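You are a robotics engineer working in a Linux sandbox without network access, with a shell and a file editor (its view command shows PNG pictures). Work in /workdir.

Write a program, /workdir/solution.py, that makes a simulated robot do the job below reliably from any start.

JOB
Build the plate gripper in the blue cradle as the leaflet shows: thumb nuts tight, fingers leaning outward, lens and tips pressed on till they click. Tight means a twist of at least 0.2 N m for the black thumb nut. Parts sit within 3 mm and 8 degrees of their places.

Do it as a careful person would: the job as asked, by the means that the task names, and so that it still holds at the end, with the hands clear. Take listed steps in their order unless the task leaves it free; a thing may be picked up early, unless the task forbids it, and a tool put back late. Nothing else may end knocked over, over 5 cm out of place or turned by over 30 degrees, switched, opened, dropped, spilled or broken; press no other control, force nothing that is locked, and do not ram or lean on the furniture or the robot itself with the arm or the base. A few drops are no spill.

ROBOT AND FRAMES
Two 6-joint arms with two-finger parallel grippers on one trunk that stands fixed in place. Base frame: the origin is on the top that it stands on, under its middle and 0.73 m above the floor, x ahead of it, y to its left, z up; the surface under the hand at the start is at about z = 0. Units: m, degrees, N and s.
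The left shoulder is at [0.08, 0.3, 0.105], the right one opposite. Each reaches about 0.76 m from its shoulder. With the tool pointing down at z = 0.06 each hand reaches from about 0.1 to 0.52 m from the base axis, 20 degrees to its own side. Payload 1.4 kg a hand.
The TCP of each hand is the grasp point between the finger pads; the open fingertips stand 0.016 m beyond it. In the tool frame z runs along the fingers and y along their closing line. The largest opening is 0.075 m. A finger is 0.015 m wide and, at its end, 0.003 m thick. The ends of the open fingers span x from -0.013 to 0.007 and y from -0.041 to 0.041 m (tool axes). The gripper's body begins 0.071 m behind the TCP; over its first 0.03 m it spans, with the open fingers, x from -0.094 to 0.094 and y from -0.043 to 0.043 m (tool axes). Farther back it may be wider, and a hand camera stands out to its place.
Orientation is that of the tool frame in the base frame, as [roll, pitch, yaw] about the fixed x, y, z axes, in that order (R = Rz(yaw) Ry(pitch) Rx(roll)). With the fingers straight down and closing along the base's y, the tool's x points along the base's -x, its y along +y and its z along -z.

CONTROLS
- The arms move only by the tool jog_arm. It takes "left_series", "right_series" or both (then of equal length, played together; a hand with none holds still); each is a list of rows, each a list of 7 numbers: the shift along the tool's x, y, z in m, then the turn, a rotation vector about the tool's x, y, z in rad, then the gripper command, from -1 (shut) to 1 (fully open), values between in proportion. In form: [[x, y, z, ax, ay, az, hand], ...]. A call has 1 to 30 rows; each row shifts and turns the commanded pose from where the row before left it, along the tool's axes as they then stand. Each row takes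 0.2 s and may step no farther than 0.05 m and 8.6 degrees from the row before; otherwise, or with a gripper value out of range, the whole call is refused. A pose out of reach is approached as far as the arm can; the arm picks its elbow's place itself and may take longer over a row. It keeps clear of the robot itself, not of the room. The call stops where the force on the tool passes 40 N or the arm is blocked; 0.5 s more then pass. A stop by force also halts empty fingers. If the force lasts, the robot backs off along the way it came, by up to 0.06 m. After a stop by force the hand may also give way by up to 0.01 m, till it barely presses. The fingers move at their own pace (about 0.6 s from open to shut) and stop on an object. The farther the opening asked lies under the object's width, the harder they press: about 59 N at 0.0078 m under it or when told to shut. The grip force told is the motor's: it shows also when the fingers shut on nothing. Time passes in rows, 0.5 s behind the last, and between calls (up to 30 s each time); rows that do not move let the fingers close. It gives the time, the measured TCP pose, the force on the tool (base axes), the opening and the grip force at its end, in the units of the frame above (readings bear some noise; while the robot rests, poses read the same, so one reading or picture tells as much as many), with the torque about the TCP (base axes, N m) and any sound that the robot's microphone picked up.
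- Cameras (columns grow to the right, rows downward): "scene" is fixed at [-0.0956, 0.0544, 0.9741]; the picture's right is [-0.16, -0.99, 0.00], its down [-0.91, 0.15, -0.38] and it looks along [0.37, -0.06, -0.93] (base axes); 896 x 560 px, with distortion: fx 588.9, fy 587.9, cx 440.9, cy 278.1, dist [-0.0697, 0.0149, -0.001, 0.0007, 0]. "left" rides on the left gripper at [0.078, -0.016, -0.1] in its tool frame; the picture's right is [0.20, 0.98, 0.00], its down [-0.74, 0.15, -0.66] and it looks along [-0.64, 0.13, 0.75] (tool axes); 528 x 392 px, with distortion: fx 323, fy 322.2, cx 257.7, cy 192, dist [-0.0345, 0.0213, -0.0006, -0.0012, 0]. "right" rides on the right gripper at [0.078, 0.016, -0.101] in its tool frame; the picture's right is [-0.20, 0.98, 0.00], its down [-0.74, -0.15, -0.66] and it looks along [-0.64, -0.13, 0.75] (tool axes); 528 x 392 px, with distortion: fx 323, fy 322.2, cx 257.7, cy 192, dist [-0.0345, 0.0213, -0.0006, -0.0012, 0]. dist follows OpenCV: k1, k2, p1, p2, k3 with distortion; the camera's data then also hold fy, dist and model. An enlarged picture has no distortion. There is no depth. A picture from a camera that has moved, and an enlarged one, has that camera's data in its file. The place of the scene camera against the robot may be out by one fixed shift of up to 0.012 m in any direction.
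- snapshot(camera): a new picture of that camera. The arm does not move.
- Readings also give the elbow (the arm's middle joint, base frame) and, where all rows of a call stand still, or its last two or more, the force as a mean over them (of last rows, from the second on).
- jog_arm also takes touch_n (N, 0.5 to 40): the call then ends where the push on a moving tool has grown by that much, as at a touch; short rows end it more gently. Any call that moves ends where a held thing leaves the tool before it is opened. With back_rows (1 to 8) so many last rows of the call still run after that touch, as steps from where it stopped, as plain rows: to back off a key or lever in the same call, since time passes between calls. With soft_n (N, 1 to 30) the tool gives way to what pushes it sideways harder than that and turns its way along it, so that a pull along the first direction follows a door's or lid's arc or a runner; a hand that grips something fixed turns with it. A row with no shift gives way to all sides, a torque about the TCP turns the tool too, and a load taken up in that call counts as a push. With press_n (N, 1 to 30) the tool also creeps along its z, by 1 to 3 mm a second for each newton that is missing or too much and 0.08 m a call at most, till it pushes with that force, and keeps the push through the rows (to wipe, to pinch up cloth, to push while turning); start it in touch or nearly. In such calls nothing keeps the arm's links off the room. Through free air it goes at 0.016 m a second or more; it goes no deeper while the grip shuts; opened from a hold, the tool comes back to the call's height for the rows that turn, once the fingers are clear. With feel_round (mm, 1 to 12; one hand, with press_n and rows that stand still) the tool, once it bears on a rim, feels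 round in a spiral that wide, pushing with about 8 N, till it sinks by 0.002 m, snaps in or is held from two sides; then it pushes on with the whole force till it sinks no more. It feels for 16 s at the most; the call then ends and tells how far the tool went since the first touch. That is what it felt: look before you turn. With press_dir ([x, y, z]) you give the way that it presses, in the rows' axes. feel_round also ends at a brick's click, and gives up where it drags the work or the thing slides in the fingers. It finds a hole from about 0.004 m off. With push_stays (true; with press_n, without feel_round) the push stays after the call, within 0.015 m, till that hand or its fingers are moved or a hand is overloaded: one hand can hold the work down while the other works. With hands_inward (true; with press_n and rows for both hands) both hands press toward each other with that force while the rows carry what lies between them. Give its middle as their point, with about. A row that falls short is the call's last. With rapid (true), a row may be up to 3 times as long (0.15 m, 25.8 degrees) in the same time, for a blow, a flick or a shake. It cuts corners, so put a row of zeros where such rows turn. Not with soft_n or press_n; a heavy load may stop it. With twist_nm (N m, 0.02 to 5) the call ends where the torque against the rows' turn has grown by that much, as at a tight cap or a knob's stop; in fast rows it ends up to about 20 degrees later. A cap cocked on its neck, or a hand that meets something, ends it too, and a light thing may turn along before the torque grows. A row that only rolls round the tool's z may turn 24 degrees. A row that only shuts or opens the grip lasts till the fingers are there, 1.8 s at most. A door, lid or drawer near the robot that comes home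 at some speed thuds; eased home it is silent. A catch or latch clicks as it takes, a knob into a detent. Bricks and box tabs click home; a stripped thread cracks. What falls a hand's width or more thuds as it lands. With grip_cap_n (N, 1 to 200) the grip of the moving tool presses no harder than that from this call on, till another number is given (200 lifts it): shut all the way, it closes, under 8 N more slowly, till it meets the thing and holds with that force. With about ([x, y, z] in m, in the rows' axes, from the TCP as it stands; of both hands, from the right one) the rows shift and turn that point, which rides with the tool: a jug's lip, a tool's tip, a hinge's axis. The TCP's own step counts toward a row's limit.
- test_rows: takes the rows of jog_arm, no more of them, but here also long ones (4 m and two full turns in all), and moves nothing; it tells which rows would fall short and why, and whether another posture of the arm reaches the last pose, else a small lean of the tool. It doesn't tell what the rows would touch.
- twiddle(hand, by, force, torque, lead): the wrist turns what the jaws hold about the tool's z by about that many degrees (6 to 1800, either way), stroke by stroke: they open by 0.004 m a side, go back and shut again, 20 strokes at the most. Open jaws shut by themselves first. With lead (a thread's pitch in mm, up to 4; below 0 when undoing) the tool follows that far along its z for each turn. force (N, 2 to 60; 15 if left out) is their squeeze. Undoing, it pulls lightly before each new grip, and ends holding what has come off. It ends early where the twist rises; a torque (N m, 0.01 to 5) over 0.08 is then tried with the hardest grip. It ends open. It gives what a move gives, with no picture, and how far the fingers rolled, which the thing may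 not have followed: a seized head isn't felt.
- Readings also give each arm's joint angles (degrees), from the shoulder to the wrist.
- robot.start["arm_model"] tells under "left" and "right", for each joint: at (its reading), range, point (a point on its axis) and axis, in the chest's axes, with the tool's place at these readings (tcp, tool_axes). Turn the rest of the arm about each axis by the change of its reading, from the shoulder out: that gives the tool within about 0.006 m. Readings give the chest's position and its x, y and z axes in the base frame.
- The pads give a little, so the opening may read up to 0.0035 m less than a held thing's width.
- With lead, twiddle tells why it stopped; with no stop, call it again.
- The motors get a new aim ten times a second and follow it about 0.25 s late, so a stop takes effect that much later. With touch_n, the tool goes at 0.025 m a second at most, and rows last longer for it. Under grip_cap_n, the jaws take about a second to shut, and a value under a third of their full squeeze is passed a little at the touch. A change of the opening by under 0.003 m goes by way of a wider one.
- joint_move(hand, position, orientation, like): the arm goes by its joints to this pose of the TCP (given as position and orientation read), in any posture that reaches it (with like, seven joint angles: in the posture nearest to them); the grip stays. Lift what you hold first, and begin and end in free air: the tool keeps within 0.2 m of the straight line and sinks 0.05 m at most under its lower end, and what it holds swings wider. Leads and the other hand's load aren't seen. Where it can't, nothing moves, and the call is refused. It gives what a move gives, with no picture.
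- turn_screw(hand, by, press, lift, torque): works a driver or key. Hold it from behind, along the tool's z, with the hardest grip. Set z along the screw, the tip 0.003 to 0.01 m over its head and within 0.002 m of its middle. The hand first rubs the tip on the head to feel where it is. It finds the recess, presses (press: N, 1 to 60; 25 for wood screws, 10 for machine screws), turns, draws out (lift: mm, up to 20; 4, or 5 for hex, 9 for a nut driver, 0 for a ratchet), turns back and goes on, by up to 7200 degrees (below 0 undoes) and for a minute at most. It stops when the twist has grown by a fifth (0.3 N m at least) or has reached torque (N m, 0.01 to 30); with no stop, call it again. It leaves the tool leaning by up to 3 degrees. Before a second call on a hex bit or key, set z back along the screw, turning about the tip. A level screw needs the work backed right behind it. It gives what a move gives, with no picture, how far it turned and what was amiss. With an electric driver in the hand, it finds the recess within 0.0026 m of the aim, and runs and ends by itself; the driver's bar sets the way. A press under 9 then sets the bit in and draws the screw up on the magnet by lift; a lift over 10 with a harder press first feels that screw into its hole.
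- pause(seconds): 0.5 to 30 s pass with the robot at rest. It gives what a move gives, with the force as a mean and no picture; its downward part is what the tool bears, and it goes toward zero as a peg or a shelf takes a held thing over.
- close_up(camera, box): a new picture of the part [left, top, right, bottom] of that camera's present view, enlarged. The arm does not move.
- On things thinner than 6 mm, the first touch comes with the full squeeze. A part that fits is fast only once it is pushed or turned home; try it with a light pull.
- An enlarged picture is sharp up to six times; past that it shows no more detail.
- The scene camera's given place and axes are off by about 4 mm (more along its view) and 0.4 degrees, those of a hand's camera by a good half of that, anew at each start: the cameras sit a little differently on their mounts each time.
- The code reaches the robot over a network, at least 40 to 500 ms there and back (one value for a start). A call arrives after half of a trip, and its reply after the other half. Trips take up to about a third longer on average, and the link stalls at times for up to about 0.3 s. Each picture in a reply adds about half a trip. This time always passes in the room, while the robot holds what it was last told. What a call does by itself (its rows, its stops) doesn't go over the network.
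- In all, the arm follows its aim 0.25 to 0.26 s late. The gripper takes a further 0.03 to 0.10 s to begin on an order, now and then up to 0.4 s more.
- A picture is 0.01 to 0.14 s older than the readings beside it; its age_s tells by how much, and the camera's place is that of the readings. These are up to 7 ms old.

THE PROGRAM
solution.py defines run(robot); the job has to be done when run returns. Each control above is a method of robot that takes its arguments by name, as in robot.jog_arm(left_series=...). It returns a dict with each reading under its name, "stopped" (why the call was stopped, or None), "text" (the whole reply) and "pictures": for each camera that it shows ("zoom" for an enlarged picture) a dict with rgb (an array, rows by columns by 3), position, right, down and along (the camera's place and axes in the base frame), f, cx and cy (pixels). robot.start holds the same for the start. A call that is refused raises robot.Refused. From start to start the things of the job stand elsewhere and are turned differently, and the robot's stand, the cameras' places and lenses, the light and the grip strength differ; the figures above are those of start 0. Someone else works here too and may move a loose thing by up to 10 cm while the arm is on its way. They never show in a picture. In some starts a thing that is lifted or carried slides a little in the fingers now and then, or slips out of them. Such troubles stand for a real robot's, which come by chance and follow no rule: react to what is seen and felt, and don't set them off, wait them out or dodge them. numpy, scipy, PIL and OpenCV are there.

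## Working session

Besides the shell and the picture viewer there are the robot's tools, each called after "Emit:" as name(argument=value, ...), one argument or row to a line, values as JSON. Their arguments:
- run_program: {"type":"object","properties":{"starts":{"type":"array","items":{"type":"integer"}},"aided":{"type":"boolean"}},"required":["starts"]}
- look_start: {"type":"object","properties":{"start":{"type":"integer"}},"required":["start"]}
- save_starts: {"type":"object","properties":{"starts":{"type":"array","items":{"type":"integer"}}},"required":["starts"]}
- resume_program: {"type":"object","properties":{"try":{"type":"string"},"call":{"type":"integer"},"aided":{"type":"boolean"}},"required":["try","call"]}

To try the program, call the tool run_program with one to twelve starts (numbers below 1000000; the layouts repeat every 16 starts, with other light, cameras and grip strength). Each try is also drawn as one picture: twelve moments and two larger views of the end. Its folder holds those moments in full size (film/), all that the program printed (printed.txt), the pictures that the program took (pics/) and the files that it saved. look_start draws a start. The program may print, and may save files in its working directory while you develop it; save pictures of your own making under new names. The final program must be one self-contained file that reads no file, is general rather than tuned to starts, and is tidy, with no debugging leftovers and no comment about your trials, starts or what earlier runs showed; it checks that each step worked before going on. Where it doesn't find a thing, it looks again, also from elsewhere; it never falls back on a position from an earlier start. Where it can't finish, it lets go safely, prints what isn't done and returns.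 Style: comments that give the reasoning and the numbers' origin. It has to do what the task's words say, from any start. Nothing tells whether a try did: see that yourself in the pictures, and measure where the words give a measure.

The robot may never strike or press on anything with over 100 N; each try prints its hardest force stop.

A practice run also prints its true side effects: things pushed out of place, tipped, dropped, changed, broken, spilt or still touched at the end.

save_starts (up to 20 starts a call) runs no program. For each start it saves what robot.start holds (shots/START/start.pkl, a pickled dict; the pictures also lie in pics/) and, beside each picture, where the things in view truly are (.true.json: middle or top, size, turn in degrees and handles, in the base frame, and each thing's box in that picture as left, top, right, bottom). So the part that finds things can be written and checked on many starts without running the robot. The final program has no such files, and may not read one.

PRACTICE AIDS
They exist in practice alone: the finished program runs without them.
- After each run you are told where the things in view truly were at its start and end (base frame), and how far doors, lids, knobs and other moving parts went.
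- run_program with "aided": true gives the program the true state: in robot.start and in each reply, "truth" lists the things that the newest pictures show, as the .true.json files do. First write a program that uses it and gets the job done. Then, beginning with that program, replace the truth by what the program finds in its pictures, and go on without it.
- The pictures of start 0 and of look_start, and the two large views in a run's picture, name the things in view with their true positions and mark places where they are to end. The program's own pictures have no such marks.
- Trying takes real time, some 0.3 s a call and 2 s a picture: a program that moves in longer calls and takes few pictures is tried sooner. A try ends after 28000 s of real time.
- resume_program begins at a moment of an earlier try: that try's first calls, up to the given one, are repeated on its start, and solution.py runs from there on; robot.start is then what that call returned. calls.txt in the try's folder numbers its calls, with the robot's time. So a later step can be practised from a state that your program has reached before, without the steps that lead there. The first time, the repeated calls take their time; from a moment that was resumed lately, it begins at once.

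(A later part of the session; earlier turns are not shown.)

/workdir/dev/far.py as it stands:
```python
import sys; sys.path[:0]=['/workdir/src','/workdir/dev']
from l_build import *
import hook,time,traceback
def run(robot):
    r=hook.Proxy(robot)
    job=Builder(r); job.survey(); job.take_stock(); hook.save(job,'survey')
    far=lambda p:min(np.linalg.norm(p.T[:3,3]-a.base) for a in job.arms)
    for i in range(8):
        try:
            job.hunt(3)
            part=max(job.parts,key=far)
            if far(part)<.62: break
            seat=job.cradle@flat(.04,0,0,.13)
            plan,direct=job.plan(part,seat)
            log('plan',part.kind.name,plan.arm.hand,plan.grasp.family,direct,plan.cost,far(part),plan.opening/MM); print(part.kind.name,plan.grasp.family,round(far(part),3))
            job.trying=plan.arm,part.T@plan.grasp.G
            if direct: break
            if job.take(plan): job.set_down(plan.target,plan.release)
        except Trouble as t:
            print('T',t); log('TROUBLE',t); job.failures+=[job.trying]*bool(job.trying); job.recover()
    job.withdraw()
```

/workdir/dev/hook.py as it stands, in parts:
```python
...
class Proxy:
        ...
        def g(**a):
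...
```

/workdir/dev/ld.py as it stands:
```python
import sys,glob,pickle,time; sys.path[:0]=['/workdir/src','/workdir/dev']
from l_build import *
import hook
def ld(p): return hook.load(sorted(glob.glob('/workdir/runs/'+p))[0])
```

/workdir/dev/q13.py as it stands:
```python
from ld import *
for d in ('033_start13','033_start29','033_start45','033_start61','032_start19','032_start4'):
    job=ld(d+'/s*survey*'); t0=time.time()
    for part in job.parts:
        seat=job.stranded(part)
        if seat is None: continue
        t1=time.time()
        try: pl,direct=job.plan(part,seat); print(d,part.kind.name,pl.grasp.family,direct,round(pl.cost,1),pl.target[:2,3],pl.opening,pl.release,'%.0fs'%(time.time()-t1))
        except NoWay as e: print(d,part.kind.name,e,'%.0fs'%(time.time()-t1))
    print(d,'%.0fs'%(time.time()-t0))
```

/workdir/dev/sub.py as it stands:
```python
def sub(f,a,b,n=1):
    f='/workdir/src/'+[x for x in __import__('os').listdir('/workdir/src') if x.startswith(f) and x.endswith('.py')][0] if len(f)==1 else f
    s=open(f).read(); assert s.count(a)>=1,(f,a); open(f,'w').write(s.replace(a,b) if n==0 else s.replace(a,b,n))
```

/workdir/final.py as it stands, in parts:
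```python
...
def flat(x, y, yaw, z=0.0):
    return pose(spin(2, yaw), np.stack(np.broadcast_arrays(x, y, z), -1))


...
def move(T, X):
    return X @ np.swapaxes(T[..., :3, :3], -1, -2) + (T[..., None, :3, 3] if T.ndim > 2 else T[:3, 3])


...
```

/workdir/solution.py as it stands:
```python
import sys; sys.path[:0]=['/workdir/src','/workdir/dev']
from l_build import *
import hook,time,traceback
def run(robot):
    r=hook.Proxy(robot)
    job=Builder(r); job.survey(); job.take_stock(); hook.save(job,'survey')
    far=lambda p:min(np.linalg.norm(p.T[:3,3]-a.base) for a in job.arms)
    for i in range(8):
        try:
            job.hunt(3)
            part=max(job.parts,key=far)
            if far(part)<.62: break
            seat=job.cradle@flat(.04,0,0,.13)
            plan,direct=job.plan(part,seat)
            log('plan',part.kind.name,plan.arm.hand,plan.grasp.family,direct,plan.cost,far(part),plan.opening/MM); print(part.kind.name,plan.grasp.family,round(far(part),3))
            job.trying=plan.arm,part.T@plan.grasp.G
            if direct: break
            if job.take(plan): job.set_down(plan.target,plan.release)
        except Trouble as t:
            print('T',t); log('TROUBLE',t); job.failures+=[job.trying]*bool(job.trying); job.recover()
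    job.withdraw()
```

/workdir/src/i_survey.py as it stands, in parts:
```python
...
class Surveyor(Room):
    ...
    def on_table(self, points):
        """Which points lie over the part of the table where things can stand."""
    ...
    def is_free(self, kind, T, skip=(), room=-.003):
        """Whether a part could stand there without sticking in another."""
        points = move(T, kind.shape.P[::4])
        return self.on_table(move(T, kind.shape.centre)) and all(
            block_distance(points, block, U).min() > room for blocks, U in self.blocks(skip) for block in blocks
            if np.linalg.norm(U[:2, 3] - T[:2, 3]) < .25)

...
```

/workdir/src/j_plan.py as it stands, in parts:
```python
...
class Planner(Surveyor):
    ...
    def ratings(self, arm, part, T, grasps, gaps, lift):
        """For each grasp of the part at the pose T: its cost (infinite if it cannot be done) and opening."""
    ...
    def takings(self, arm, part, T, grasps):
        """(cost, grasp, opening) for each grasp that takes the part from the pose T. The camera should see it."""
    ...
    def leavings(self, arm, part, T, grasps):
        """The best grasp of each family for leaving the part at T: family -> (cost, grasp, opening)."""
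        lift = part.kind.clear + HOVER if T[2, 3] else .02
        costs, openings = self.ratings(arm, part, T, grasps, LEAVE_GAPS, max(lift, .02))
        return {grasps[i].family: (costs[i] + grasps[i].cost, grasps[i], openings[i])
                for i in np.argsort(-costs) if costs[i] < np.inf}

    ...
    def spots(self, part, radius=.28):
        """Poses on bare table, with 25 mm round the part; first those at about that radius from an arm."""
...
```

View /workdir/runs/034_start13/pics/000_scene.png

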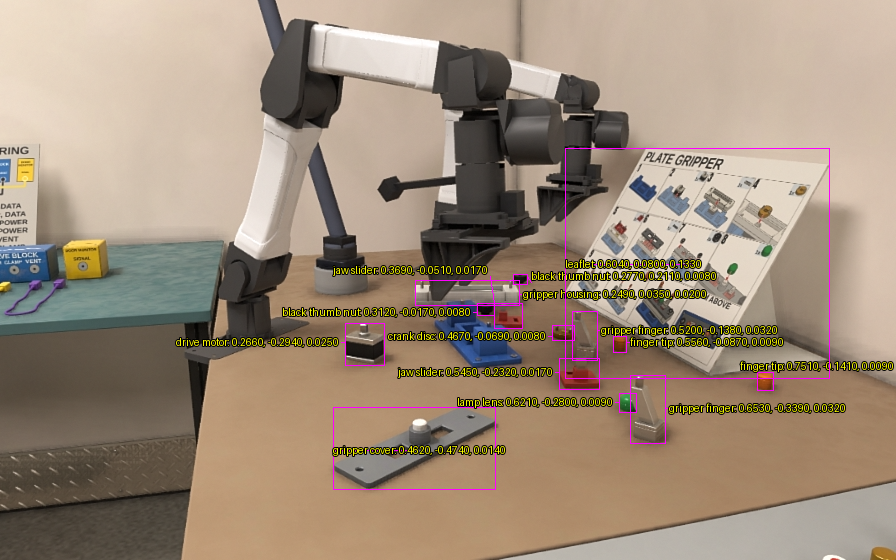

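```bash
cd /workdir; cat src/a_kin.py src/e_arm.py; cat src/d_parts.py
```

```text
import contextlib
import functools
import itertools
import os

os.environ.setdefault("OPENBLAS_NUM_THREADS", "1")  # all matrices here are small

import cv2
import numpy as np
from scipy.spatial import ConvexHull
from scipy.spatial.transform import Rotation

MM = 1e-3
DEG = np.pi / 180
EX, EY, EZ = np.eye(3)
import hook  # build: skip
from hook import log, show, six  # build: skip


# ----------------------------------------------------------------------------
# Rigid motions (4 x 4 matrices; most helpers take whole stacks of them)
# ----------------------------------------------------------------------------

def unit(v):
    return v / np.maximum(np.linalg.norm(v, axis=-1, keepdims=True), 1e-12)


def rot(vector):
    return cv2.Rodrigues(np.asarray(vector, float))[0]


def rotvec(R):
    return Rotation.from_matrix(R).as_rotvec()


def spin(axis, angle):
    """Rotation matrices about coordinate axis 0, 1 or 2."""
    R = np.zeros(np.shape(angle) + (3, 3))
    i, j = (axis + 1) % 3, (axis + 2) % 3
    R[..., axis, axis] = 1
    R[..., i, i] = R[..., j, j] = np.cos(angle)
    R[..., j, i] = np.sin(angle)
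    R[..., i, j] = -R[..., j, i]
    return R


def pose(R=np.eye(3), p=(0, 0, 0)):
    T = np.zeros(np.broadcast_shapes(np.shape(R)[:-2], np.shape(p)[:-1]) + (4, 4))
    T[..., :3, :3], T[..., :3, 3], T[..., 3, 3] = R, p, 1
    return T


def flat(x, y, yaw, z=0.0):
    return pose(spin(2, yaw), np.stack(np.broadcast_arrays(x, y, z), -1))


def inv(T):
    R = np.swapaxes(T[..., :3, :3], -1, -2)
    return pose(R, -(R @ T[..., :3, 3:])[..., 0])


def move(T, X):
    return X @ np.swapaxes(T[..., :3, :3], -1, -2) + (T[..., None, :3, 3] if T.ndim > 2 else T[:3, 3])


def shifted(T, d):
    return pose(p=d) @ T


def nudge(T, origin, x):
    """T shifted by x[:3] and turned by x[3:] about origin."""
    R = rot(x[3:])
    return pose(R, origin - R @ origin + x[:3]) @ T


def gap(A, B):
    """Shift and turn that lead from pose A to pose B, in the axes they are given in."""
    return np.r_[B[:3, 3] - A[:3, 3], rotvec(B[:3, :3] @ A[:3, :3].T)]


def blend(A, B, t):
    return nudge(A, A[:3, 3], gap(A, B) * t)


def yaw_of(T):
    return np.arctan2(T[..., 1, 0], T[..., 0, 0])


def level(T, z=0.0):
    return flat(T[0, 3], T[1, 3], yaw_of(T), z)


def wrap(angle):
    return (angle + np.pi) % (2 * np.pi) - np.pi


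# ----------------------------------------------------------------------------
# Kinematics. The lengths are those of robot.start["arm_model"]. The joints are
# yaw, three pitches, wrist swing and roll; the TCP lies 44 mm off the roll axis.
# ----------------------------------------------------------------------------

SHOULDER = np.array([0.02, 0.0, 0.105])
UPPER_ARM = np.array([0.0, 0.0, 0.26403])
FOREARM = np.array([-0.060, 0.0, 0.245])
WRIST = np.array([0.0, 0.0, 0.074])
TOOL = np.array([0.044, 0.0, 0.1663])
BASES = {"left": np.array([0.06, 0.3, 0.0]), "right": np.array([0.06, -0.3, 0.0])}
LIMITS = np.array([[-148, 148], [-88, 118], [2, 175], [-88, 88], [-88, 88], [-118, 118]]) * DEG


def chain(base, q):
    """Tool pose, and a point on and the direction of each joint's axis."""
    q = np.moveaxis(np.asarray(q, float), -1, 0)
    R1 = spin(2, q[0])
    R2, R3, R4 = (R1 @ spin(1, a) for a in np.cumsum(q[1:4], 0))
    R6 = R4 @ spin(0, q[4]) @ spin(2, q[5])
    p2 = base + R1 @ SHOULDER
    p3 = p2 + R2 @ UPPER_ARM
    p4 = p3 + R3 @ FOREARM
    p5 = p4 + R4 @ WRIST
    points = np.stack([base + 0 * p2, p2, p3, p4, p5, p5], -2)
    axes = np.stack([R1[..., 2], R1[..., 1], R1[..., 1], R1[..., 1], R4[..., 0], R6[..., 2]], -2)
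    return pose(R6, p5 + R6 @ TOOL), points, axes


def forward(base, q):
    return chain(base, q)[0]


def jacobian(base, q, point):
    _, points, axes = chain(base, q)
    return np.vstack([np.cross(axes, point - points).T, axes.T])


def inverse(base, T):
    """Joint angles for tool poses, elbow up; NaN beyond the stretched arm."""
    R = T[..., :3, :3]
    w = T[..., :3, 3] - R @ TOOL - base
    q1 = np.arctan2(w[..., 1], w[..., 0])
    R = spin(2, -q1) @ R
    pitch = np.arctan2(R[..., 0, 2], R[..., 2, 2]) % (2 * np.pi)
    q5 = -np.arcsin(np.clip(R[..., 1, 2], -1, 1))
    q6 = np.arctan2(R[..., 1, 0], R[..., 1, 1])
    r = np.hypot(w[..., 0], w[..., 1]) - SHOULDER[0] - WRIST[2] * np.sin(pitch)
    z = w[..., 2] - SHOULDER[2] - WRIST[2] * np.cos(pitch)
    a, b = UPPER_ARM[2], np.linalg.norm(FOREARM)
    c = (r * r + z * z - a * a - b * b) / (2 * a * b)
    bend = np.arccos(np.where(np.abs(c) <= 1, c, np.nan))
    q2 = np.arctan2(r, z) - np.arctan2(b * np.sin(bend), a + b * np.cos(bend))
    q3 = bend - np.arctan2(FOREARM[0], FOREARM[2])
    return np.stack([q1, q2, q3, pitch - q2 - q3, q5, q6], -1)


def read_pose(reply, hand):
    R = Rotation.from_euler("xyz", reply[hand + "_orientation"], degrees=True)
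    return pose(R.as_matrix(), reply[hand + "_position"])


def camera_pose(picture):
    u, _, v = np.linalg.svd(np.array([picture[k] for k in ("right", "down", "along")]).T)
    return pose(u @ v, picture["position"])
from d_parts import *  # build: skip


class Trouble(Exception):
    """A step did not work; the text says what was seen or felt."""


class NoWay(Trouble):
    """A move was not made, or not to its end, for want of reach or room."""


# ----------------------------------------------------------------------------
# One arm. Its readings are off by a fixed angle in each joint, by some play and
# by some sag, all of which calibrate() finds. Its joints stay behind their
# command by their friction, so each command is set ahead by a lag that is
# learnt on the way.
# ----------------------------------------------------------------------------

STIFFNESS = np.array([80, 80, 80, 10, 10, 10.])  # N m / rad: torque read against lag, pressing on the table
SCATTER = np.array([.22, .15, .2, .12, .12, .12]) * DEG  # of where a joint stops: its friction varies along its way
FULL_OPENING = .075
ROW_SHIFT, ROW_TURN = .04, 7.5 * DEG  # safely under the limits of a row
PICTURE = np.array([528, 392])
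SHIFT_ONLY = np.diag([1., 1, 1, 0, 0, 0])


class Arm:
    # Rows: joint offsets, play, sag for each metre of lever, twist of the camera's mount, shift of the base.
    PRIOR = np.outer([0, 1, 0, 0, 0], np.array([.17, .05, .05, .08, .15, .1]) * DEG)
    SPREAD = np.array([np.array([1.5, 1, 1, 4, 1.5, 1.5]) * DEG, np.full(6, .06 * DEG),
                       np.array([.01, 1, 1, 2, 2, .01]) * DEG, [.5 * MM] * 3 + [.25 * DEG] * 3, np.full(6, .03)])

    def __init__(self, robot, hand):
        self.robot, self.hand, self.told_base, self.reply = robot, hand, BASES[hand], robot.start
        self.side = 1 if hand == "left" else -1
        self.lens = robot.start["pictures"][hand]
        self.told_mount = inv(read_pose(robot.start, hand)) @ camera_pose(self.lens)
        self.mount, self.errors = self.told_mount, self.PRIOR.copy()
        self.command = self.home = self.read = inverse(self.told_base, read_pose(robot.start, hand))
        self.aim, self.synced, self.clicked = FULL_OPENING, False, False
        # How far each joint stays behind its command, going up and going down: on average, and where it last stopped.
        self.lags = np.outer(BOTH, [.45, .8, .9, .65, .7, .55]) * DEG
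        self.last_way, self.last_lag = np.zeros(6), np.zeros(6)
        self.weight, self.burden = 0.0, np.zeros(3)  # of what it holds, and where that lies in the tool frame

    # -- where it is ---------------------------------------------------------

    @property
    def base(self):
        return self.told_base + self.errors[4, :3]

    @property
    def width(self):
        return self.reply[self.hand + "_grip_width"]

    @property
    def force(self):
        return np.array(self.reply.get(self.hand + "_mean force", self.reply[self.hand + "_wrist_force"]))

    def levers(self, q):
        """How far the hand sinks for each radian of each joint."""
        T, points, axes = chain(self.base, q)
        middle = points[..., 5:, :] + .06 * T[..., None, :3, 2]
        return -np.cross(axes, middle - points)[..., 2]

    def terms(self, read, command):
        """What the first three rows of the errors are multiplied with."""
        return np.array([np.ones(6), -np.tanh((command - read) / (.3 * DEG)), self.levers(read)])

    def true(self, read, command):
        return read + (self.errors[:3] * self.terms(read, command)).sum(0)

    def as_read(self, q):
        return q - self.errors[0] - self.errors[2] * self.levers(q)

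    @property
    def q(self):
        return self.true(self.read, self.command)

    @property
    def tool(self):
        return forward(self.base, self.q)

    @property
    def camera_in_tool(self):
        return nudge(self.mount, np.zeros(3), self.errors[3])

    def solve(self, T, margin=3 * DEG):
        """Joint angles for tool poses; NaN where a joint would come within the margin of its end."""
        q = inverse(self.base, T)
        read = q - self.errors[0]
        ok = ((read > LIMITS[:, 0] + margin) & (read < LIMITS[:, 1] - margin)).all(-1)
        ok &= q[..., 1] > -35 * DEG  # farther back, the elbow leaves the room that the cameras have seen
        return np.where(ok[..., None], q, np.nan)

    # -- moving --------------------------------------------------------------

    def take(self, reply, swung=True):
        """Note a reply. Unless it was swung, the first joint's motor only wanders in its play, and the arm stays."""
        before, self.reply, self.read = self.read, reply, inverse(self.told_base, read_pose(reply, self.hand))
        if not swung and abs(self.read[0] - before[0]) < .3 * DEG:
            self.read[0] = before[0]
        self.clicked |= any(word in str(reply.get("heard")) for word in ("snap", "click"))

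    def sync(self):
        """Rows only add to the commanded pose; a move by the joints sets it to a known one."""
        T = forward(self.told_base, self.read)
        angles = Rotation.from_matrix(T[:3, :3]).as_euler("xyz", degrees=True)
        self.command, self.synced = self.read, True
        try:
            self.take(self.robot.joint_move(hand=self.hand, position=T[:3, 3].tolist(), orientation=angles.tolist()))
        except self.robot.Refused:
            self.synced = False

    def send(self, commands, **options):
        """Play joint commands as rows. Returns the trouble that cut the call short, if one did."""
        path = [self.command]
        for q in np.reshape(commands, (-1, 6)).clip(LIMITS[:, 0] + .4 * DEG, LIMITS[:, 1] - .4 * DEG):
            d = gap(forward(self.base, path[-1]), forward(self.base, q))
            size = max(np.linalg.norm(d[:3]) / ROW_SHIFT, np.linalg.norm(d[3:]) / ROW_TURN,
                       np.abs(q - path[-1]).max() / (1.2 * ROW_TURN))
            path += list(np.linspace(path[-1], q, int(size) + 2)[1:])
        T = forward(self.base, path)
        grip = float(np.clip(2 * self.aim / FULL_OPENING - 1, -1, 1))
        rows = [np.r_[d[:3, 3], rotvec(d[:3, :3])].round(8).tolist() + [grip] for d in inv(T[:-1]) @ T[1:]]
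        for i in range(0, len(rows), 30):
            reply = self.robot.jog_arm(**{self.hand + "_series": rows[i:i + 30]}, **options)
            self.take(reply, np.ptp(path, axis=0)[0] > .05 * DEG or abs(self.width - reply[self.hand + "_grip_width"]) > MM)
            self.command = path[min(i + 30, len(rows))]
            hook.moved(self, path[i:i + 31])  # build: skip
            if self.reply["stopped"] or any("out of reach" in key for key in self.reply):
                self.command, self.synced = self.read, False
                return Trouble(self.reply["stopped"]) if self.reply["stopped"] else NoWay("the arm fell short")
        return None

    def pushing(self, q, force, point):
        """How far the commands must lead the joints for a force (base axes) at a point of the tool."""
        return force @ jacobian(self.base, q, move(forward(self.base, q), point))[:3] / STIFFNESS

    def holding(self, q):
        """The command that would hold a posture if there were no friction."""
        return self.as_read(q) + self.pushing(q, self.weight * EZ, self.burden)

    def lag(self, way):
        """The lag for joints that go up (1) or down (-1); for those at rest (0), the middle of their friction."""
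        return self.lags.mean(0) + way * (self.lags[0] - self.lags[1]) / 2

    def play(self, commands, way, rest, **options):
        """Send commands. With a rest, wait for the slow wrist, then ease off so that no joint creeps on."""
        before = self.q
        stopped = self.send(commands + (commands[-1:] * 2 + [rest] if rest is not None else commands[-1:]), **options)
        if stopped:
            raise stopped
        if rest is None:
            self.last_way = np.zeros(6)
            return
        lag, moved = commands[-1] - self.holding(self.q), np.abs(self.q - before) > .12 * DEG
        most = way * self.lag(way) + 1.3 * DEG  # beyond that, something other than friction holds the joint
        self.last_lag = np.where(way != 0, way * np.minimum(way * lag + ~moved * .1 * DEG, most), self.last_lag)
        self.last_way = np.where(way != 0, way, self.last_way)
        self.lags += .2 * (lag - self.lags) * (np.array(BOTH)[:, None] == way) * (moved & (way * lag < most))

    def follow(self, path, forces=None, point=np.zeros(3), ease=True, **options):
        """Go through true joint angles, one a row, pushing with the forces (base axes) at a point of the tool."""
        last, way, commands = self.q, np.zeros(6), []
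        for i, q in enumerate(path):
            moved = np.abs(q - last) > .1 * DEG
            way, last = np.where(moved, np.sign(q - last), way), np.where(moved, q, last)
            commands.append(self.holding(q) + self.lag(way) + (0 if forces is None else self.pushing(q, forces[i], point)))
        self.play(commands, way, self.holding(path[-1]) + self.lag(0) if ease else None, **options)

    def shove(self, step):
        """Turn some joints by small angles; the others keep their command and stay put."""
        way, goal = np.sign(step), self.holding(self.q + step)
        lag = np.where(way == self.last_way, self.last_lag, self.lag(way))
        self.play([np.where(way, goal + lag, self.command)], way, np.where(way, goal + self.lag(0), self.command))

    def line(self, T, step=8 * MM):
        """Postures on the straight way to a pose, one a row."""
        start = self.tool
        d = gap(start, T)
        rows = int(max(np.linalg.norm(d[:3]) / step, np.linalg.norm(d[3:]) / (4 * DEG))) + 1
        Q = self.solve(np.array([blend(start, T, (i + 1) / rows) for i in range(rows)]), .5 * DEG)
        if np.isnan(Q).any():
            raise NoWay("the %s hand cannot reach that far" % self.hand)
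        return list(Q)

    def miss(self, T, point, tolerance):
        """The way to the pose T at a point of the tool, and the joints' effect, both in units of the tolerance.

        The tolerance is level and in height (mm), and of tilt and yaw (degrees). All but the height count as
        they will be when the shoulder has put the height right.
        """
        tool, scale = self.tool, np.array(tolerance)[[0, 0, 1, 2, 2, 3]] * np.repeat([MM, DEG], 3)
        way = np.r_[move(T, point) - move(tool, point), gap(tool, T)[3:]]
        J, rest = jacobian(self.base, self.q, move(tool, point)), np.eye(6)
        rest[:, 2] -= J[:, 1] / J[2, 1] - np.eye(6)[2]
        return rest @ way / scale, rest @ J / scale[:, None]

    def within(self, T, point, tolerance):
        way = self.miss(T, point, tolerance)[0]
        return max(np.hypot(*way[:2]), abs(way[2]), np.hypot(*way[3:5]), abs(way[5])) < 1

    def settle(self, T, point, tolerance, tries, easing=0.0):
        """Bring the tool to the pose T. Every joint that moves adds its scatter, so few are moved.

        The tolerance grows by the share easing with each try.
        """
        if np.linalg.norm(gap(self.tool, T)[:3]) > 7 * MM:
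            self.follow(self.line(T, 5 * MM))
        for i in range(tries):
            if self.within(T, point, np.multiply(tolerance, 1 + i * easing)):
                break
            way, J = self.miss(T, point, tolerance)
            if max(abs(way[2]), np.hypot(*way[3:5]), abs(way[5])) > 1:  # these first; the wrist trims the rest later
                way[:2], J[:2] = way[:2] / 3, J[:2] / 3
            options = []
            for chosen in itertools.product((0, 1), repeat=6):
                A = J * chosen
                step = np.linalg.solve(A.T @ A + np.eye(6) / (2 * DEG) ** 2, A.T @ way)
                options.append((np.sum((way - A @ step) ** 2) + np.sum((A * SCATTER) ** 2), step))
            step = min(options, key=lambda option: option[0])[1]
            log("    trim", way, step / DEG)  # build: skip
            if not step.any():
                break
            self.shove(step)

    def grip(self, aim, **options):
        self.aim = aim
        return self.send([self.command], **options)

    def release(self, aim):
        """Open, and stop pushing and carrying, so that the hand stays where it is."""
        self.aim, self.weight = aim, 0.0
        self.send([self.holding(self.q) + self.lag(0)] * 2)

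    # -- looking -------------------------------------------------------------

    def look(self, points=None, least=88):
        """The hand camera's view, enlarged round the points if there are any."""
        box = np.r_[0, 0, PICTURE]
        if points is not None:
            X = move(inv(self.tool @ self.camera_in_tool), points)
            u = X[:, :2] / np.maximum(X[:, 2:], .01) * self.lens["f"] + [self.lens["cx"], self.lens["cy"]]
            u = u.clip(0, PICTURE)
            size = PICTURE * np.clip(((np.ptp(u, axis=0) + 24) / PICTURE).max(), least / PICTURE[0], 1)
            corner = ((u.min(0) + u.max(0) - size) / 2).clip(0, PICTURE - size)
            box = np.r_[corner, corner + size]
        picture = self.robot.close_up(camera=self.hand, box=[int(round(b)) for b in box])["pictures"]["zoom"]
        return HandView(self, picture)


class HandView(View):
    """A hand camera's view, with the readings that it was taken at."""

    def __init__(self, arm, picture):
        super().__init__(picture, np.eye(4))
        self.arm, self.command, self.jaws = arm, arm.command, jaws(round(arm.width, 4), rails=True)
        self.read = np.r_[arm.read[0], inverse(arm.told_base, camera_pose(picture) @ inv(arm.told_mount))[1:]]
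        self.renew()

    def renew(self):
        self.tool = forward(self.arm.base, self.arm.true(self.read, self.command))
        self.place(self.tool @ self.arm.camera_in_tool, [(self.jaws, self.tool)])
        return self


class Sighting:
    """The cradle's pose as a hand camera saw it."""

    def __init__(self, view, T, information):
        self.arm, self.read, self.terms = view.arm, view.read, view.arm.terms(view.read, view.command)
        self.seen = view.to_camera @ T
        J = jacobian(self.arm.base, view.read, T[:3, 3])
        noise = np.linalg.inv(information + loose(50, 50, 20, 20)) + np.linalg.inv(loose(.15, .2, .1, .05))
        self.weight = np.linalg.inv(noise + J @ J.T * (.05 * DEG) ** 2)


def calibrate(arms, sightings, cradle):
    """Fit the arms' errors and the cradle's pose: it is fixed, and flat on the table."""
    n = Arm.PRIOR.size
    prior = np.r_[np.ones(3), np.tile(Arm.SPREAD.ravel(), len(arms)) ** -2]
    for turn in range(5):
        H = np.diag(prior)
        g = prior * np.concatenate([np.zeros(3)] + [(arm.errors - Arm.PRIOR).ravel() for arm in arms])
        for i, arm in enumerate(arms):  # at the start the fingertips lie within some 3 mm of their reading
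            q, J = arm.true(arm.home, arm.home), np.zeros((3, len(prior)))
            p = forward(arm.base, q)[:3, 3]
            columns = [jacobian(arm.base, q, p) * t for t in arm.terms(arm.home, arm.home)]
            J[:, 3 + n * i:3 + n * (i + 1)] = np.hstack(columns + [0 * SHIFT_ONLY, SHIFT_ONLY])[:3]
            H += J.T @ J / .003 ** 2
            g += J.T @ (p - forward(arm.told_base, arm.home)[:3, 3]) / .003 ** 2
        for s in sightings:
            q = s.read + (s.arm.errors[:3] * s.terms).sum(0)
            tool = forward(s.arm.base, q)
            T = tool @ s.arm.camera_in_tool @ s.seen
            Jq, R = jacobian(s.arm.base, q, T[:3, 3]), tool[:3, :3]
            Jm = np.block([[R, np.cross(R.T, T[:3, 3] - tool[:3, 3]).T], [0 * R, R]])
            J, first = np.zeros((6, len(prior))), 3 + n * arms.index(s.arm)
            J[[0, 1, 5], [0, 1, 2]] = -1
            J[:, first:first + n] = np.hstack([Jq * t for t in s.terms] + [Jm, SHIFT_ONLY])
            r = gap(cradle, T)
            W = s.weight / (1 + (turn > 1) * r @ s.weight @ r / 20)  # a bad fit counts for little
            H += J.T @ W @ J
            g += J.T @ W @ r
        x = -np.linalg.solve(H, g)
        cradle = flat(*(cradle[:2, 3] + x[:2]), yaw_of(cradle) + x[2])
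        for arm, dx in zip(arms, x[3:].reshape(len(arms), *Arm.PRIOR.shape)):
            arm.errors = arm.errors + dx
    return cradle
from c_vision import *  # build: skip


# ----------------------------------------------------------------------------
# The things of the job, measured in close-ups (mm; origin in the middle of the
# underside, x along the long side). Undersides are drawn 0.4 mm high, since
# their rounded edge shows there.
# ----------------------------------------------------------------------------

FOOT = .4
BOTH = (1, -1)

CRADLE = Shape(
    [box(0, 200, 70, FOOT, 8, 5, rho=.6), box(0, 60, 44, 8, 22, 1.5, rho=.5), slot(0, 44.8, 28.8, 8.5, 22, 1.4)]
    + [box(67 * s, 25.9, 39.8, 8, 42.1, rho=.6) for s in BOTH] + [peg(60 * s, 5.9, 42.1, 49.2, 1.1) for s in BOTH]
    + [peg(91 * s, 8.6, 8, 9.5, y=25 * t) for s in BOTH for t in BOTH], 2.5)

SHAPES = {
    "motor": Shape(
        [box(0, 44, 28, z0, z1, rho=.8) for z0, z1 in ((FOOT, 6.1), (6.1, 27.3), (27.3, 34))]
        + [peg(0, 15.9, 34, 39.4, 1.2), box(0, 9, 5, 39.4, 50.2, chamfer=1.05)], 1.2),
    "housing": Shape(
        [box(0, 180, 52, FOOT, 24.4, 4, rho=.6), slot(0, 132, 43.8, 17, 24.4), slot(0, 132, 35.6, 7.9, 17),
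         bore(0, 16.9, FOOT, 7.9, 1)] + [peg(78 * s, 5.6, 24.4, 40.2, 1) for s in BOTH]
        + [bore(60 * s, 6.9, FOOT, 7.9, 1) for s in BOTH], 2.5),
    "disc": Shape(
        [peg(0, 32, FOOT, 8, rho=.4), slot(0, 9.7, 5.7, FOOT, 8, .8)]
        + [peg(11.5 * s, 5, 8, 15.2, 1) for s in BOTH], .8),
    "slider": Shape(
        [box(0, 42, 42.6, FOOT, 7, 2, rho=.5), slot(-12, 6, 24, FOOT, 7, .95),
         box(9, 14, 16, 7, 22, chamfer=.8), box(9, 8, 12, 22, 34, chamfer=1.2)], 1),
    "cover": Shape(
        [box(0, 180, 52, FOOT, 6, 4, rho=.6), peg(0, 22, 6, 19.8), peg(0, 14, 19.8, 27.1, 1)]
        + [slot(29 * s, 24.9, 17.4, FOOT, 6, 1) for s in BOTH] + [bore(78 * s, 6.7, FOOT, 6, 1) for s in BOTH], 2),
    "nut": Shape([peg(0, 14.5, FOOT, 4), peg(0, 25, 4.2, 16, rho=.3), bore(0, 6.8, FOOT, 16, .8)], .8),
    "lens": Shape([lathe([(22, FOOT), (22, 11.2), (21, 13), (18.4, 14.7), (13, 16.3), (5, 17)])], .8),
    "finger": Shape(
        [box(0, 24, 24, FOOT, 13, 2, rho=.4), box(0, 24, 24, 13, 17, 2, rho=.7),
         ([rect(0, 0, 15.7, 13.9, 17), rect(11.33, 0, 17.34, 13.9, 40.6), rect(14, 0, 12, 13.9, 52.6)], 1, .8),
         peg(14, 7.9, 52.6, 63.9, 1.2)], 1),
    "tip": Shape([peg(0, 17, FOOT, 12.5), lathe([(17, 12.5), (17, 15), (12, 17.6)])], .8),
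}

# One jaw in the tool frame: z, then the span along x, then inner and outer face beyond half the opening.
JAW = [(-68, -94, 7, 3.6, 31), (-54.8, -66, 7, 3, 25), (-14.1, -29.9, 6.8, 1.1, 7.8), (12.7, -6, 6.7, -.15, 3)]


@functools.lru_cache(64)
def jaws(width, rails=False):
    """The gripper at an opening; the rails are what else of it the hand's camera sees."""
    lofts = [([rect((x0 + x1) / 2, s * (width / MM + y0 + y1) / 2, x1 - x0, y1 - y0, z)
               for z, x0, x1, y0, y1 in JAW[0 if rails else 1:]], 1, 0) for s in BOTH]
    return Shape(lofts + [box(-42, 104, 150, -100, -61)] * rails, 50 if rails else 1)
```

```bash
cd /workdir; cat > dev/q13c.py <<'E'
from ld import *
d=sys.argv[1]
job=ld(d+'/s*survey*')
far=lambda p:min(np.linalg.norm(p.T[:3,3]-a.base) for a in job.arms)
part=max(job.parts,key=far); arm=job.arms[1]; print(arm.hand,arm.base)
for p in job.parts: print(p.kind.name,p.T[:2,3])
tk=job.takings(arm,part,part.upright,part.kind.stretches)
fam={g.family for c,g,o in tk}; gs=[g for g in part.kind.stretches if g.family in fam]
ys=np.arange(0.05,-.62,-.03)
print('     ',' '.join('%4d'%round(y*100) for y in ys))
for x in np.arange(.78,.36,-.03):
    row=[]
    for y in ys:
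        T=flat(x,y,0.)
        if not (job.on_table(move(T,1.4*part.kind.shape.corners)).all() and job.is_free(part.kind,T,[part],.025)): row.append('   x'); continue
        l=job.leavings(arm,part,T,gs)
        row.append('%4.0f'%min(v[0] for v in l.values()) if l else '   .')
    print('%.2f '%x,' '.join(row))
print([T[:2,3] for T in job.spots(part,.528)])
E
cd dev; time python q13c.py 033_start29
```

```text
right [ 0.05 -0.29  0.  ]
slider [ 0.37 -0.05]
slider [ 0.55 -0.23]
disc [ 0.47 -0.07]
lens [ 0.62 -0.28]
housing [0.25 0.03]
cover [ 0.46 -0.48]
motor [ 0.27 -0.29]
nut [0.27 0.21]
nut [ 0.31 -0.02]
tip [ 0.56 -0.09]
finger [ 0.53 -0.14]
finger [ 0.66 -0.34]
tip [ 0.76 -0.14]
         5    2   -1   -4   -7  -10  -13  -16  -19  -22  -25  -28  -31  -34  -37  -40  -43  -46  -49  -52  -55  -58  -61
0.78     x    x    x    x    x    x    x    x    x    .    .    .    .    .    .    x    x    x    x    x    x    x    x
0.75     x    x    x    x    x    x    x    .    .    .    .    .    .    .    .    .    x    x    x    x    x    x    x
0.72     x    x    x    x    x    x    .    .    .    .    .    .    .    .    .    .    .    x    x    x    x    x    x
0.69     x    x    x    x    x    x    x    .    .    .    .    .    x    x    x    .    .    .    x    x    x    x    x
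0.66     x    x    x    x    x    x    x    .    .    .    .    x    x    x    x    .    .    .    .    x    x    x    x
0.63     x    x    x    x    x    x    .    .    .    .    x    x    x    x    x    .    .    .    .    .    x    x    x
0.60     x    x    x    x    x    x    .    .    .    x    x    x    x    .    .    .    .    .    .    .    .    x    x
0.57     x    x    x    x    x    x    x    x    x    x    x    x    .    .    .    .    .    .    .    .    .    .    x
0.54     x    x    x    .    x    x    x    x    x    x    x    x    .    .    .    .    .    .    .    .    .    .    .
0.51     x    x    .    .    x    x    x    x    x    x    x    .    .    .    x    x    x    x    x    .    .    .    .
0.48     x    .    .    x    x    x    x    x    x    x    .    .    .    .    x    x    x    x    x    x    x    x    .
0.45     .    .    .    x    x    x    .    x    x    x    x    .    .    .    x    x    x    x    x    x    x    x    .
0.42     .    .    .    x    x    .    x    x    x    x    x    x    .    .    .    x    x    x    x    x    x    x    .
0.39     .    .    x    x    x    x    x    x    x    x    x    x    .    .    .    .    .    .    .    x    x    x    .
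0.36     x    .    x    x    x    x    x    x    x    x    x    .    .    .    .    .    .    .    .    .    .    .    .
[array([ 0.5 , -0.02]), array([ 0.5 , -0.02]), array([ 0.58, -0.14]), array([ 0.58, -0.14]), array([ 0.58, -0.18]), array([ 0.58, -0.18]), array([0.46, 0.02]), array([0.46, 0.02]), array([ 0.62, -0.14]), array([ 0.62, -0.14]), array([ 0.58, -0.3 ]), array([ 0.58, -0.3 ]), array([ 0.62, -0.18]), array([ 0.62, -0.18]), array([ 0.42, -0.02]), array([ 0.42, -0.02]), array([ 0.62, -0.22]), array([ 0.62, -0.22]), array([ 0.46, -0.14]), array([ 0.46, -0.14]), array([ 0.54, -0.3 ]), array([ 0.54, -0.3 ]), array([0.42, 0.02]), array([0.42, 0.02]), array([ 0.58, -0.34]), array([ 0.58, -0.34]), array([ 0.54, -0.34]), array([ 0.54, -0.34]), array([ 0.42, -0.1 ]), array([ 0.42, -0.1 ]), array([0.42, 0.06]), array([0.42, 0.06]), array([ 0.5, -0.3]), array([ 0.5, -0.3]), array([ 0.58, -0.38]), array([ 0.58, -0.38]), array([ 0.66, -0.18]), array([ 0.66, -0.18]), array([ 0.46, -0.26]), array([ 0.46, -0.26])]
real	0m21.680s
user	0m20.828s
sys	0m0.324s
```

```bash
cd /workdir/dev; cat sub.py; python - <<'E'
from sub import sub
sub('j','''        lift = part.kind.clear + HOVER if T[2, 3] else .02
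        costs, openings = self.ratings(arm, part, T, grasps, LEAVE_GAPS, max(lift, .02))''','''        gaps, lift = (LEAVE_GAPS, part.kind.clear + HOVER) if T[2, 3] else (TAKE_GAPS, 0)
        costs, openings = self.ratings(arm, part, T, grasps, gaps, max(lift, .02))''')
sub('j','cost < 2 * DETOUR for grasps','cost < 1.5 * DETOUR for grasps')
E
time python q13c.py 033_start29 | tail -17; sed -i "s/,'032_start19','032_start4'//" q13.py; time python q13.py
```

```text
def sub(f,a,b,n=1):
    f='/workdir/src/'+[x for x in __import__('os').listdir('/workdir/src') if x.startswith(f) and x.endswith('.py')][0] if len(f)==1 else f
    s=open(f).read(); assert s.count(a)>=1,(f,a); open(f,'w').write(s.replace(a,b) if n==0 else s.replace(a,b,n))
         5    2   -1   -4   -7  -10  -13  -16  -19  -22  -25  -28  -31  -34  -37  -40  -43  -46  -49  -52  -55  -58  -61
0.78     x    x    x    x    x    x    x    x    x    .    .    .    .    .    .    x    x    x    x    x    x    x    x
0.75     x    x    x    x    x    x    x   19   18   17   17   17   18    .    .    .    x    x    x    x    x    x    x
0.72     x    x    x    x    x    x    .   17   17   17   17   17   17   17   17   17   18    x    x    x    x    x    x
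0.69     x    x    x    x    x    x    x   17   16   16   16   16    x    x    x   16   16   17    x    x    x    x    x
0.66     x    x    x    x    x    x    x   16   16   16   16    x    x    x    x   16   16   16   16    x    x    x    x
0.63     x    x    x    x    x    x   16   16   16   16    x    x    x    x    x   16   16   16   16   16    x    x    x
0.60     x    x    x    x    x    x   15   15   15    x    x    x    x   15   15   15   15   15   15   16   16    x    x
0.57     x    x    x    x    x    x    x    x    x    x    x    x   15   15   15   15   15   15   15   15   15   16    x
0.54     x    x    x   15    x    x    x    x    x    x    x    x   15   15   15   15   15   15   15   15   15   15   15
0.51     x    x   15   15    x    x    x    x    x    x    x   15   14   14    x    x    x    x    x   15   15   15   15
0.48     x   15   15    x    x    x    x    x    x    x   14   14   14   14    x    x    x    x    x    x    x    x   15
0.45    15   15   15    x    x    x   15    x    x    x    x   14   14   14    x    x    x    x    x    x    x    x   15
0.42    15   15   14    x    x    .    x    x    x    x    x    x   14   14   14    x    x    x    x    x    x    x   16
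0.39    15   15    x    x    x    x    x    x    x    x    x    x   14   14   14   14   14   14   14    x    x    x   15
0.36     x   15    x    x    x    x    x    x    x    x    x   14   14   14   14   14   14   14   14   14   15   15   16
[array([ 0.5 , -0.02]), array([ 0.5 , -0.02]), array([ 0.58, -0.14]), array([ 0.58, -0.14]), array([ 0.58, -0.18]), array([ 0.58, -0.18]), array([0.46, 0.02]), array([0.46, 0.02]), array([ 0.62, -0.14]), array([ 0.62, -0.14]), array([ 0.58, -0.3 ]), array([ 0.58, -0.3 ]), array([ 0.62, -0.18]), array([ 0.62, -0.18]), array([ 0.42, -0.02]), array([ 0.42, -0.02]), array([ 0.62, -0.22]), array([ 0.62, -0.22]), array([ 0.46, -0.14]), array([ 0.46, -0.14]), array([ 0.54, -0.3 ]), array([ 0.54, -0.3 ]), array([0.42, 0.02]), array([0.42, 0.02]), array([ 0.58, -0.34]), array([ 0.58, -0.34]), array([ 0.54, -0.34]), array([ 0.54, -0.34]), array([ 0.42, -0.1 ]), array([ 0.42, -0.1 ]), array([0.42, 0.06]), array([0.42, 0.06]), array([ 0.5, -0.3]), array([ 0.5, -0.3]), array([ 0.58, -0.38]), array([ 0.58, -0.38]), array([ 0.66, -0.18]), array([ 0.66, -0.18]), array([ 0.46, -0.26]), array([ 0.46, -0.26])]
033_start13 tip (0, 10.5, 17, 30, 60, 0) False 17.1 [ 0.42 -0.02] 0.026000000000000002 0.031 21s
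033_start13 26s
033_start29 tip (0, 10.5, 17, 40, 60, 0) False 19.2 [ 0.42 -0.02] 0.031 0.031 26s
033_start29 31s
033_start45 tip (0, 10.5, 17, 30, 60, 0) False 15.3 [ 0.42 -0.02] 0.031 0.031 29s
033_start45 36s
033_start61 tip (0, 10.5, 17, 40, 60, 0) False 18.7 [ 0.42 -0.02] 0.031 0.031 31s
033_start61 37s
real	0m17.048s
user	0m16.733s
sys	0m0.184s

real	2m11.528s
user	2m5.150s
sys	0m1.183s
```

```bash
cd /workdir; grep -n "TAKE_GAPS, 0" src/j_plan.py; cp dev/far.py solution.py; python -c "import solution"
```

```text
74:        gaps, lift = (LEAVE_GAPS, part.kind.clear + HOVER) if T[2, 3] else (TAKE_GAPS, 0)
```

Emit:
run_program(
  starts=[13,29,45,61],
)

```text
start 13: the program ran to its end; ended at 357 s after 91 calls; force stops 0; side effects: none; picture: runs/035_start13/film.png
truly, at the start (base frame, m): drive motor middle [0.266, -0.294, 0.025], turned -176.0 degrees; gripper housing middle [0.249, 0.035, 0.02], turned 30.0 degrees; crank disc middle [0.467, -0.069, 0.008], turned 170.0 degrees; gripper cover middle [0.462, -0.474, 0.014], turned -104.0 degrees; jaw slider middle [0.369, -0.051, 0.017], turned -154.0 degrees; gripper finger middle [0.52, -0.138, 0.032], turned -171.0 degrees; jaw slider middle [0.545, -0.232, 0.017], turned -60.0 degrees; gripper finger middle [0.653, -0.339, 0.032], turned 171.0 degrees; lamp lens middle [0.621, -0.28, 0.009], turned 140.0 degrees; black thumb nut middle [0.277, 0.211, 0.008], turned 164.0 degrees; finger tip middle [0.556, -0.087, 0.009], turned 146.0 degrees; black thumb nut middle [0.312, -0.017, 0.008], turned -64.0 degrees; finger tip middle [0.751, -0.141, 0.009], turned -131.0 degrees; leaflet middle [0.604, 0.08, 0.133], turned -45.0 degrees
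truly, at the end (base frame, m): drive motor middle [0.266, -0.294, 0.025], turned -176.0 degrees; gripper housing middle [0.249, 0.035, 0.02], turned 30.0 degrees; crank disc middle [0.467, -0.069, 0.008], turned 170.0 degrees; gripper cover middle [0.462, -0.474, 0.014], turned -104.0 degrees; jaw slider middle [0.369, -0.051, 0.017], turned -154.0 degrees; gripper finger middle [0.52, -0.138, 0.032], turned -171.0 degrees; jaw slider middle [0.545, -0.232, 0.017], turned -60.0 degrees; gripper finger middle [0.653, -0.339, 0.032], turned 171.0 degrees; lamp lens middle [0.621, -0.28, 0.009], turned 140.0 degrees; black thumb nut middle [0.277, 0.211, 0.008], turned 164.0 degrees; finger tip middle [0.556, -0.087, 0.009], turned 146.0 degrees; black thumb nut middle [0.312, -0.017, 0.008], turned -64.0 degrees; finger tip middle [0.751, -0.141, 0.009], turned -131.0 degrees
tip (0, 10.5, 17, 40, 60, 0) 0.724
T neither hand can bring the finger tip to its place
T neither hand can bring the finger tip to its place
T neither hand can bring the finger tip to its place
T neither hand can bring the finger tip to its place
T neither hand can bring the finger tip to its place
T neither hand can bring the finger tip to its place
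T neither hand can bring the finger tip to its place

start 29: the program ran to its end; ended at 553 s after 119 calls; force stops 0; side effects: none; picture: runs/035_start29/film.png
truly, at the start (base frame, m): drive motor middle [0.266, -0.294, 0.025], turned -176.0 degrees; gripper housing middle [0.249, 0.035, 0.02], turned 30.0 degrees; crank disc middle [0.467, -0.069, 0.008], turned 170.0 degrees; gripper cover middle [0.462, -0.474, 0.014], turned -104.0 degrees; jaw slider middle [0.369, -0.051, 0.017], turned -154.0 degrees; gripper finger middle [0.52, -0.138, 0.032], turned -171.0 degrees; jaw slider middle [0.545, -0.232, 0.017], turned -60.0 degrees; gripper finger middle [0.653, -0.339, 0.032], turned 171.0 degrees; lamp lens middle [0.621, -0.28, 0.009], turned 140.0 degrees; black thumb nut middle [0.277, 0.211, 0.008], turned 164.0 degrees; finger tip middle [0.556, -0.087, 0.009], turned 146.0 degrees; black thumb nut middle [0.312, -0.017, 0.008], turned -64.0 degrees; finger tip middle [0.751, -0.141, 0.009], turned -131.0 degrees; leaflet middle [0.604, 0.08, 0.133], turned -45.0 degrees
truly, at the end (base frame, m): drive motor middle [0.266, -0.294, 0.025], turned -176.0 degrees; gripper housing middle [0.249, 0.035, 0.02], turned 30.0 degrees; crank disc middle [0.467, -0.069, 0.008], turned 170.0 degrees; gripper cover middle [0.462, -0.474, 0.014], turned -104.0 degrees; jaw slider middle [0.369, -0.051, 0.017], turned -154.0 degrees; gripper finger middle [0.52, -0.138, 0.032], turned -171.0 degrees; jaw slider middle [0.545, -0.232, 0.017], turned -60.0 degrees; gripper finger middle [0.653, -0.339, 0.032], turned 171.0 degrees; lamp lens middle [0.621, -0.28, 0.009], turned 140.0 degrees; black thumb nut middle [0.277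, 0.211, 0.008], turned 164.0 degrees; finger tip middle [0.556, -0.087, 0.009], turned 146.0 degrees; black thumb nut middle [0.312, -0.017, 0.008], turned -64.0 degrees; finger tip middle [0.751, -0.141, 0.009], turned -131.0 degrees
tip (0, 10.5, 17, 40, 60, 0) 0.725
tip (0, 10.5, 17, 40, 60, 0) 0.726
tip (0, 10.5, 17, 40, 60, 0) 0.726
tip (0, 10.5, 17, 40, 60, 0) 0.726
T neither hand can bring the finger tip to its place
T neither hand can bring the finger tip to its place
T neither hand can bring the finger tip to its place
T neither hand can bring the finger tip to its place

start 45: the program ran to its end; ended at 328 s after 92 calls; force stops 0; side effects: none; picture: runs/035_start45/film.png
truly, at the start (base frame, m): drive motor middle [0.266, -0.294, 0.025], turned -176.0 degrees; gripper housing middle [0.249, 0.035, 0.02], turned 30.0 degrees; crank disc middle [0.467, -0.069, 0.008], turned 170.0 degrees; gripper cover middle [0.462, -0.474, 0.014], turned -104.0 degrees; jaw slider middle [0.369, -0.051, 0.017], turned -154.0 degrees; gripper finger middle [0.52, -0.138, 0.032], turned -171.0 degrees; jaw slider middle [0.545, -0.232, 0.017], turned -60.0 degrees; gripper finger middle [0.653, -0.339, 0.032], turned 171.0 degrees; lamp lens middle [0.621, -0.28, 0.009], turned 140.0 degrees; black thumb nut middle [0.277, 0.211, 0.008], turned 164.0 degrees; finger tip middle [0.556, -0.087, 0.009], turned 146.0 degrees; black thumb nut middle [0.312, -0.017, 0.008], turned -64.0 degrees; finger tip middle [0.751, -0.141, 0.009], turned -131.0 degrees; leaflet middle [0.604, 0.08, 0.133], turned -45.0 degrees
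truly, at the end (base frame, m): drive motor middle [0.266, -0.294, 0.025], turned -176.0 degrees; gripper housing middle [0.249, 0.035, 0.02], turned 30.0 degrees; crank disc middle [0.467, -0.069, 0.008], turned 170.0 degrees; gripper cover middle [0.462, -0.474, 0.014], turned -104.0 degrees; jaw slider middle [0.369, -0.051, 0.017], turned -154.0 degrees; gripper finger middle [0.52, -0.138, 0.032], turned -171.0 degrees; jaw slider middle [0.545, -0.232, 0.017], turned -60.0 degrees; gripper finger middle [0.653, -0.339, 0.032], turned 171.0 degrees; lamp lens middle [0.621, -0.28, 0.009], turned 140.0 degrees; black thumb nut middle [0.277, 0.211, 0.008], turned 164.0 degrees; finger tip middle [0.556, -0.087, 0.009], turned 146.0 degrees; black thumb nut middle [0.312, -0.017, 0.008], turned -64.0 degrees; finger tip middle [0.751, -0.141, 0.009], turned -131.0 degrees
tip (0, 10.5, 17, 30, 60, 0) 0.723
T neither hand can bring the finger tip to its place
T neither hand can bring the finger tip to its place
T neither hand can bring the finger tip to its place
T neither hand can bring the finger tip to its place
T neither hand can bring the finger tip to its place
T neither hand can bring the finger tip to its place
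T neither hand can bring the finger tip to its place

start 61: the program ran to its end; ended at 297 s after 86 calls; force stops 0; side effects: none; picture: runs/035_start61/film.png
truly, at the start (base frame, m): drive motor middle [0.266, -0.294, 0.025], turned -176.0 degrees; gripper housing middle [0.249, 0.035, 0.02], turned 30.0 degrees; crank disc middle [0.467, -0.069, 0.008], turned 170.0 degrees; gripper cover middle [0.462, -0.474, 0.014], turned -104.0 degrees; jaw slider middle [0.369, -0.051, 0.017], turned -154.0 degrees; gripper finger middle [0.52, -0.138, 0.032], turned -171.0 degrees; jaw slider middle [0.545, -0.232, 0.017], turned -60.0 degrees; gripper finger middle [0.653, -0.339, 0.032], turned 171.0 degrees; lamp lens middle [0.621, -0.28, 0.009], turned 140.0 degrees; black thumb nut middle [0.277, 0.211, 0.008], turned 164.0 degrees; finger tip middle [0.556, -0.087, 0.009], turned 146.0 degrees; black thumb nut middle [0.312, -0.017, 0.008], turned -64.0 degrees; finger tip middle [0.751, -0.141, 0.009], turned -131.0 degrees; leaflet middle [0.604, 0.08, 0.133], turned -45.0 degrees
truly, at the end (base frame, m): drive motor middle [0.266, -0.294, 0.025], turned -176.0 degrees; gripper housing middle [0.249, 0.035, 0.02], turned 30.0 degrees; crank disc middle [0.467, -0.069, 0.008], turned 170.0 degrees; gripper cover middle [0.462, -0.474, 0.014], turned -104.0 degrees; jaw slider middle [0.369, -0.051, 0.017], turned -154.0 degrees; gripper finger middle [0.52, -0.138, 0.032], turned -171.0 degrees; jaw slider middle [0.545, -0.232, 0.017], turned -60.0 degrees; gripper finger middle [0.653, -0.339, 0.032], turned 171.0 degrees; lamp lens middle [0.621, -0.28, 0.009], turned 140.0 degrees; black thumb nut middle [0.277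, 0.211, 0.008], turned 164.0 degrees; finger tip middle [0.556, -0.087, 0.009], turned 146.0 degrees; black thumb nut middle [0.312, -0.017, 0.008], turned -64.0 degrees; finger tip middle [0.751, -0.141, 0.009], turned -131.0 degrees
T neither hand can bring the finger tip to its place
T neither hand can bring the finger tip to its place
T neither hand can bring the finger tip to its place
T neither hand can bring the finger tip to its place
T neither hand can bring the finger tip to its place
T neither hand can bring the finger tip to its place
T neither hand can bring the finger tip to its place
T neither hand can bring the finger tip to its place
```

```bash
cd /workdir/runs; for s in 13 29 45 61; do echo == $s; sed -n '/plan/,$p' 035_start$s/log.txt | grep -v "neither" | cut -c1-170 | head -24; ls 035_start$s/ov | tail -6 | tr '\n' ' '; done
```

```text
== 13
84 288 plan tip right (0, 10.5, 17, 40, 60, 0) False 18.81 0.72 31.00
86 324 gone tip [ 0.76 -0.14 -0.  ] 0.26 0.57
86 324 hunt ['tip'] [ 0.76 -0.14 -0.  ]
077_lookat.jpg 078_lookclose.jpg 082_lookat.jpg 084_lookat.jpg 086_gone.jpg 088_lookat.jpg == 29
98 354 plan tip right (0, 10.5, 17, 40, 60, 0) False 19.13 0.72 31.00
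101 392 gone tip [ 0.76 -0.14 -0.  ] 0.21 0.60
101 392 hunt ['tip'] [ 0.76 -0.14 -0.  ]
103 399 plan tip right (0, 10.5, 17, 40, 60, 0) False 19.47 0.73 31.00
105 434 gone tip [ 0.76 -0.14 -0.  ] 0.27 0.41
105 434 hunt ['tip'] [ 0.76 -0.14 -0.  ]
107 442 plan tip right (0, 10.5, 17, 40, 60, 0) False 19.84 0.73 31.00
110 482 gone tip [ 0.76 -0.14 -0.  ] 0.20 0.70
110 482 hunt ['tip'] [ 0.76 -0.14 -0.  ]
112 489 plan tip right (0, 10.5, 17, 40, 60, 0) False 19.72 0.73 31.00
114 524 gone tip [ 0.76 -0.14 -0.  ] 0.24 0.38
114 524 hunt ['tip'] [ 0.76 -0.14 -0.  ]
105_gone.jpg 107_lookat.jpg 110_gone.jpg 112_lookat.jpg 114_gone.jpg 117_lookat.jpg == 45
79 246 plan tip right (0, 10.5, 17, 30, 60, 0) False 15.80 0.72 31.00
83 285 locate tip [ 1.42  0.69  5.46 -0.02 -0.22 -0.  ] 0.55
067_lookclose.jpg 071_lookat.jpg 072_lookclose.jpg 077_lookat.jpg 079_lookat.jpg 083_locate.jpg == 61
075_lookat.jpg 076_lookclose.jpg 080_lookat.jpg 081_lookclose.jpg 083_lookat.jpg 085_lookat.jpg 
```

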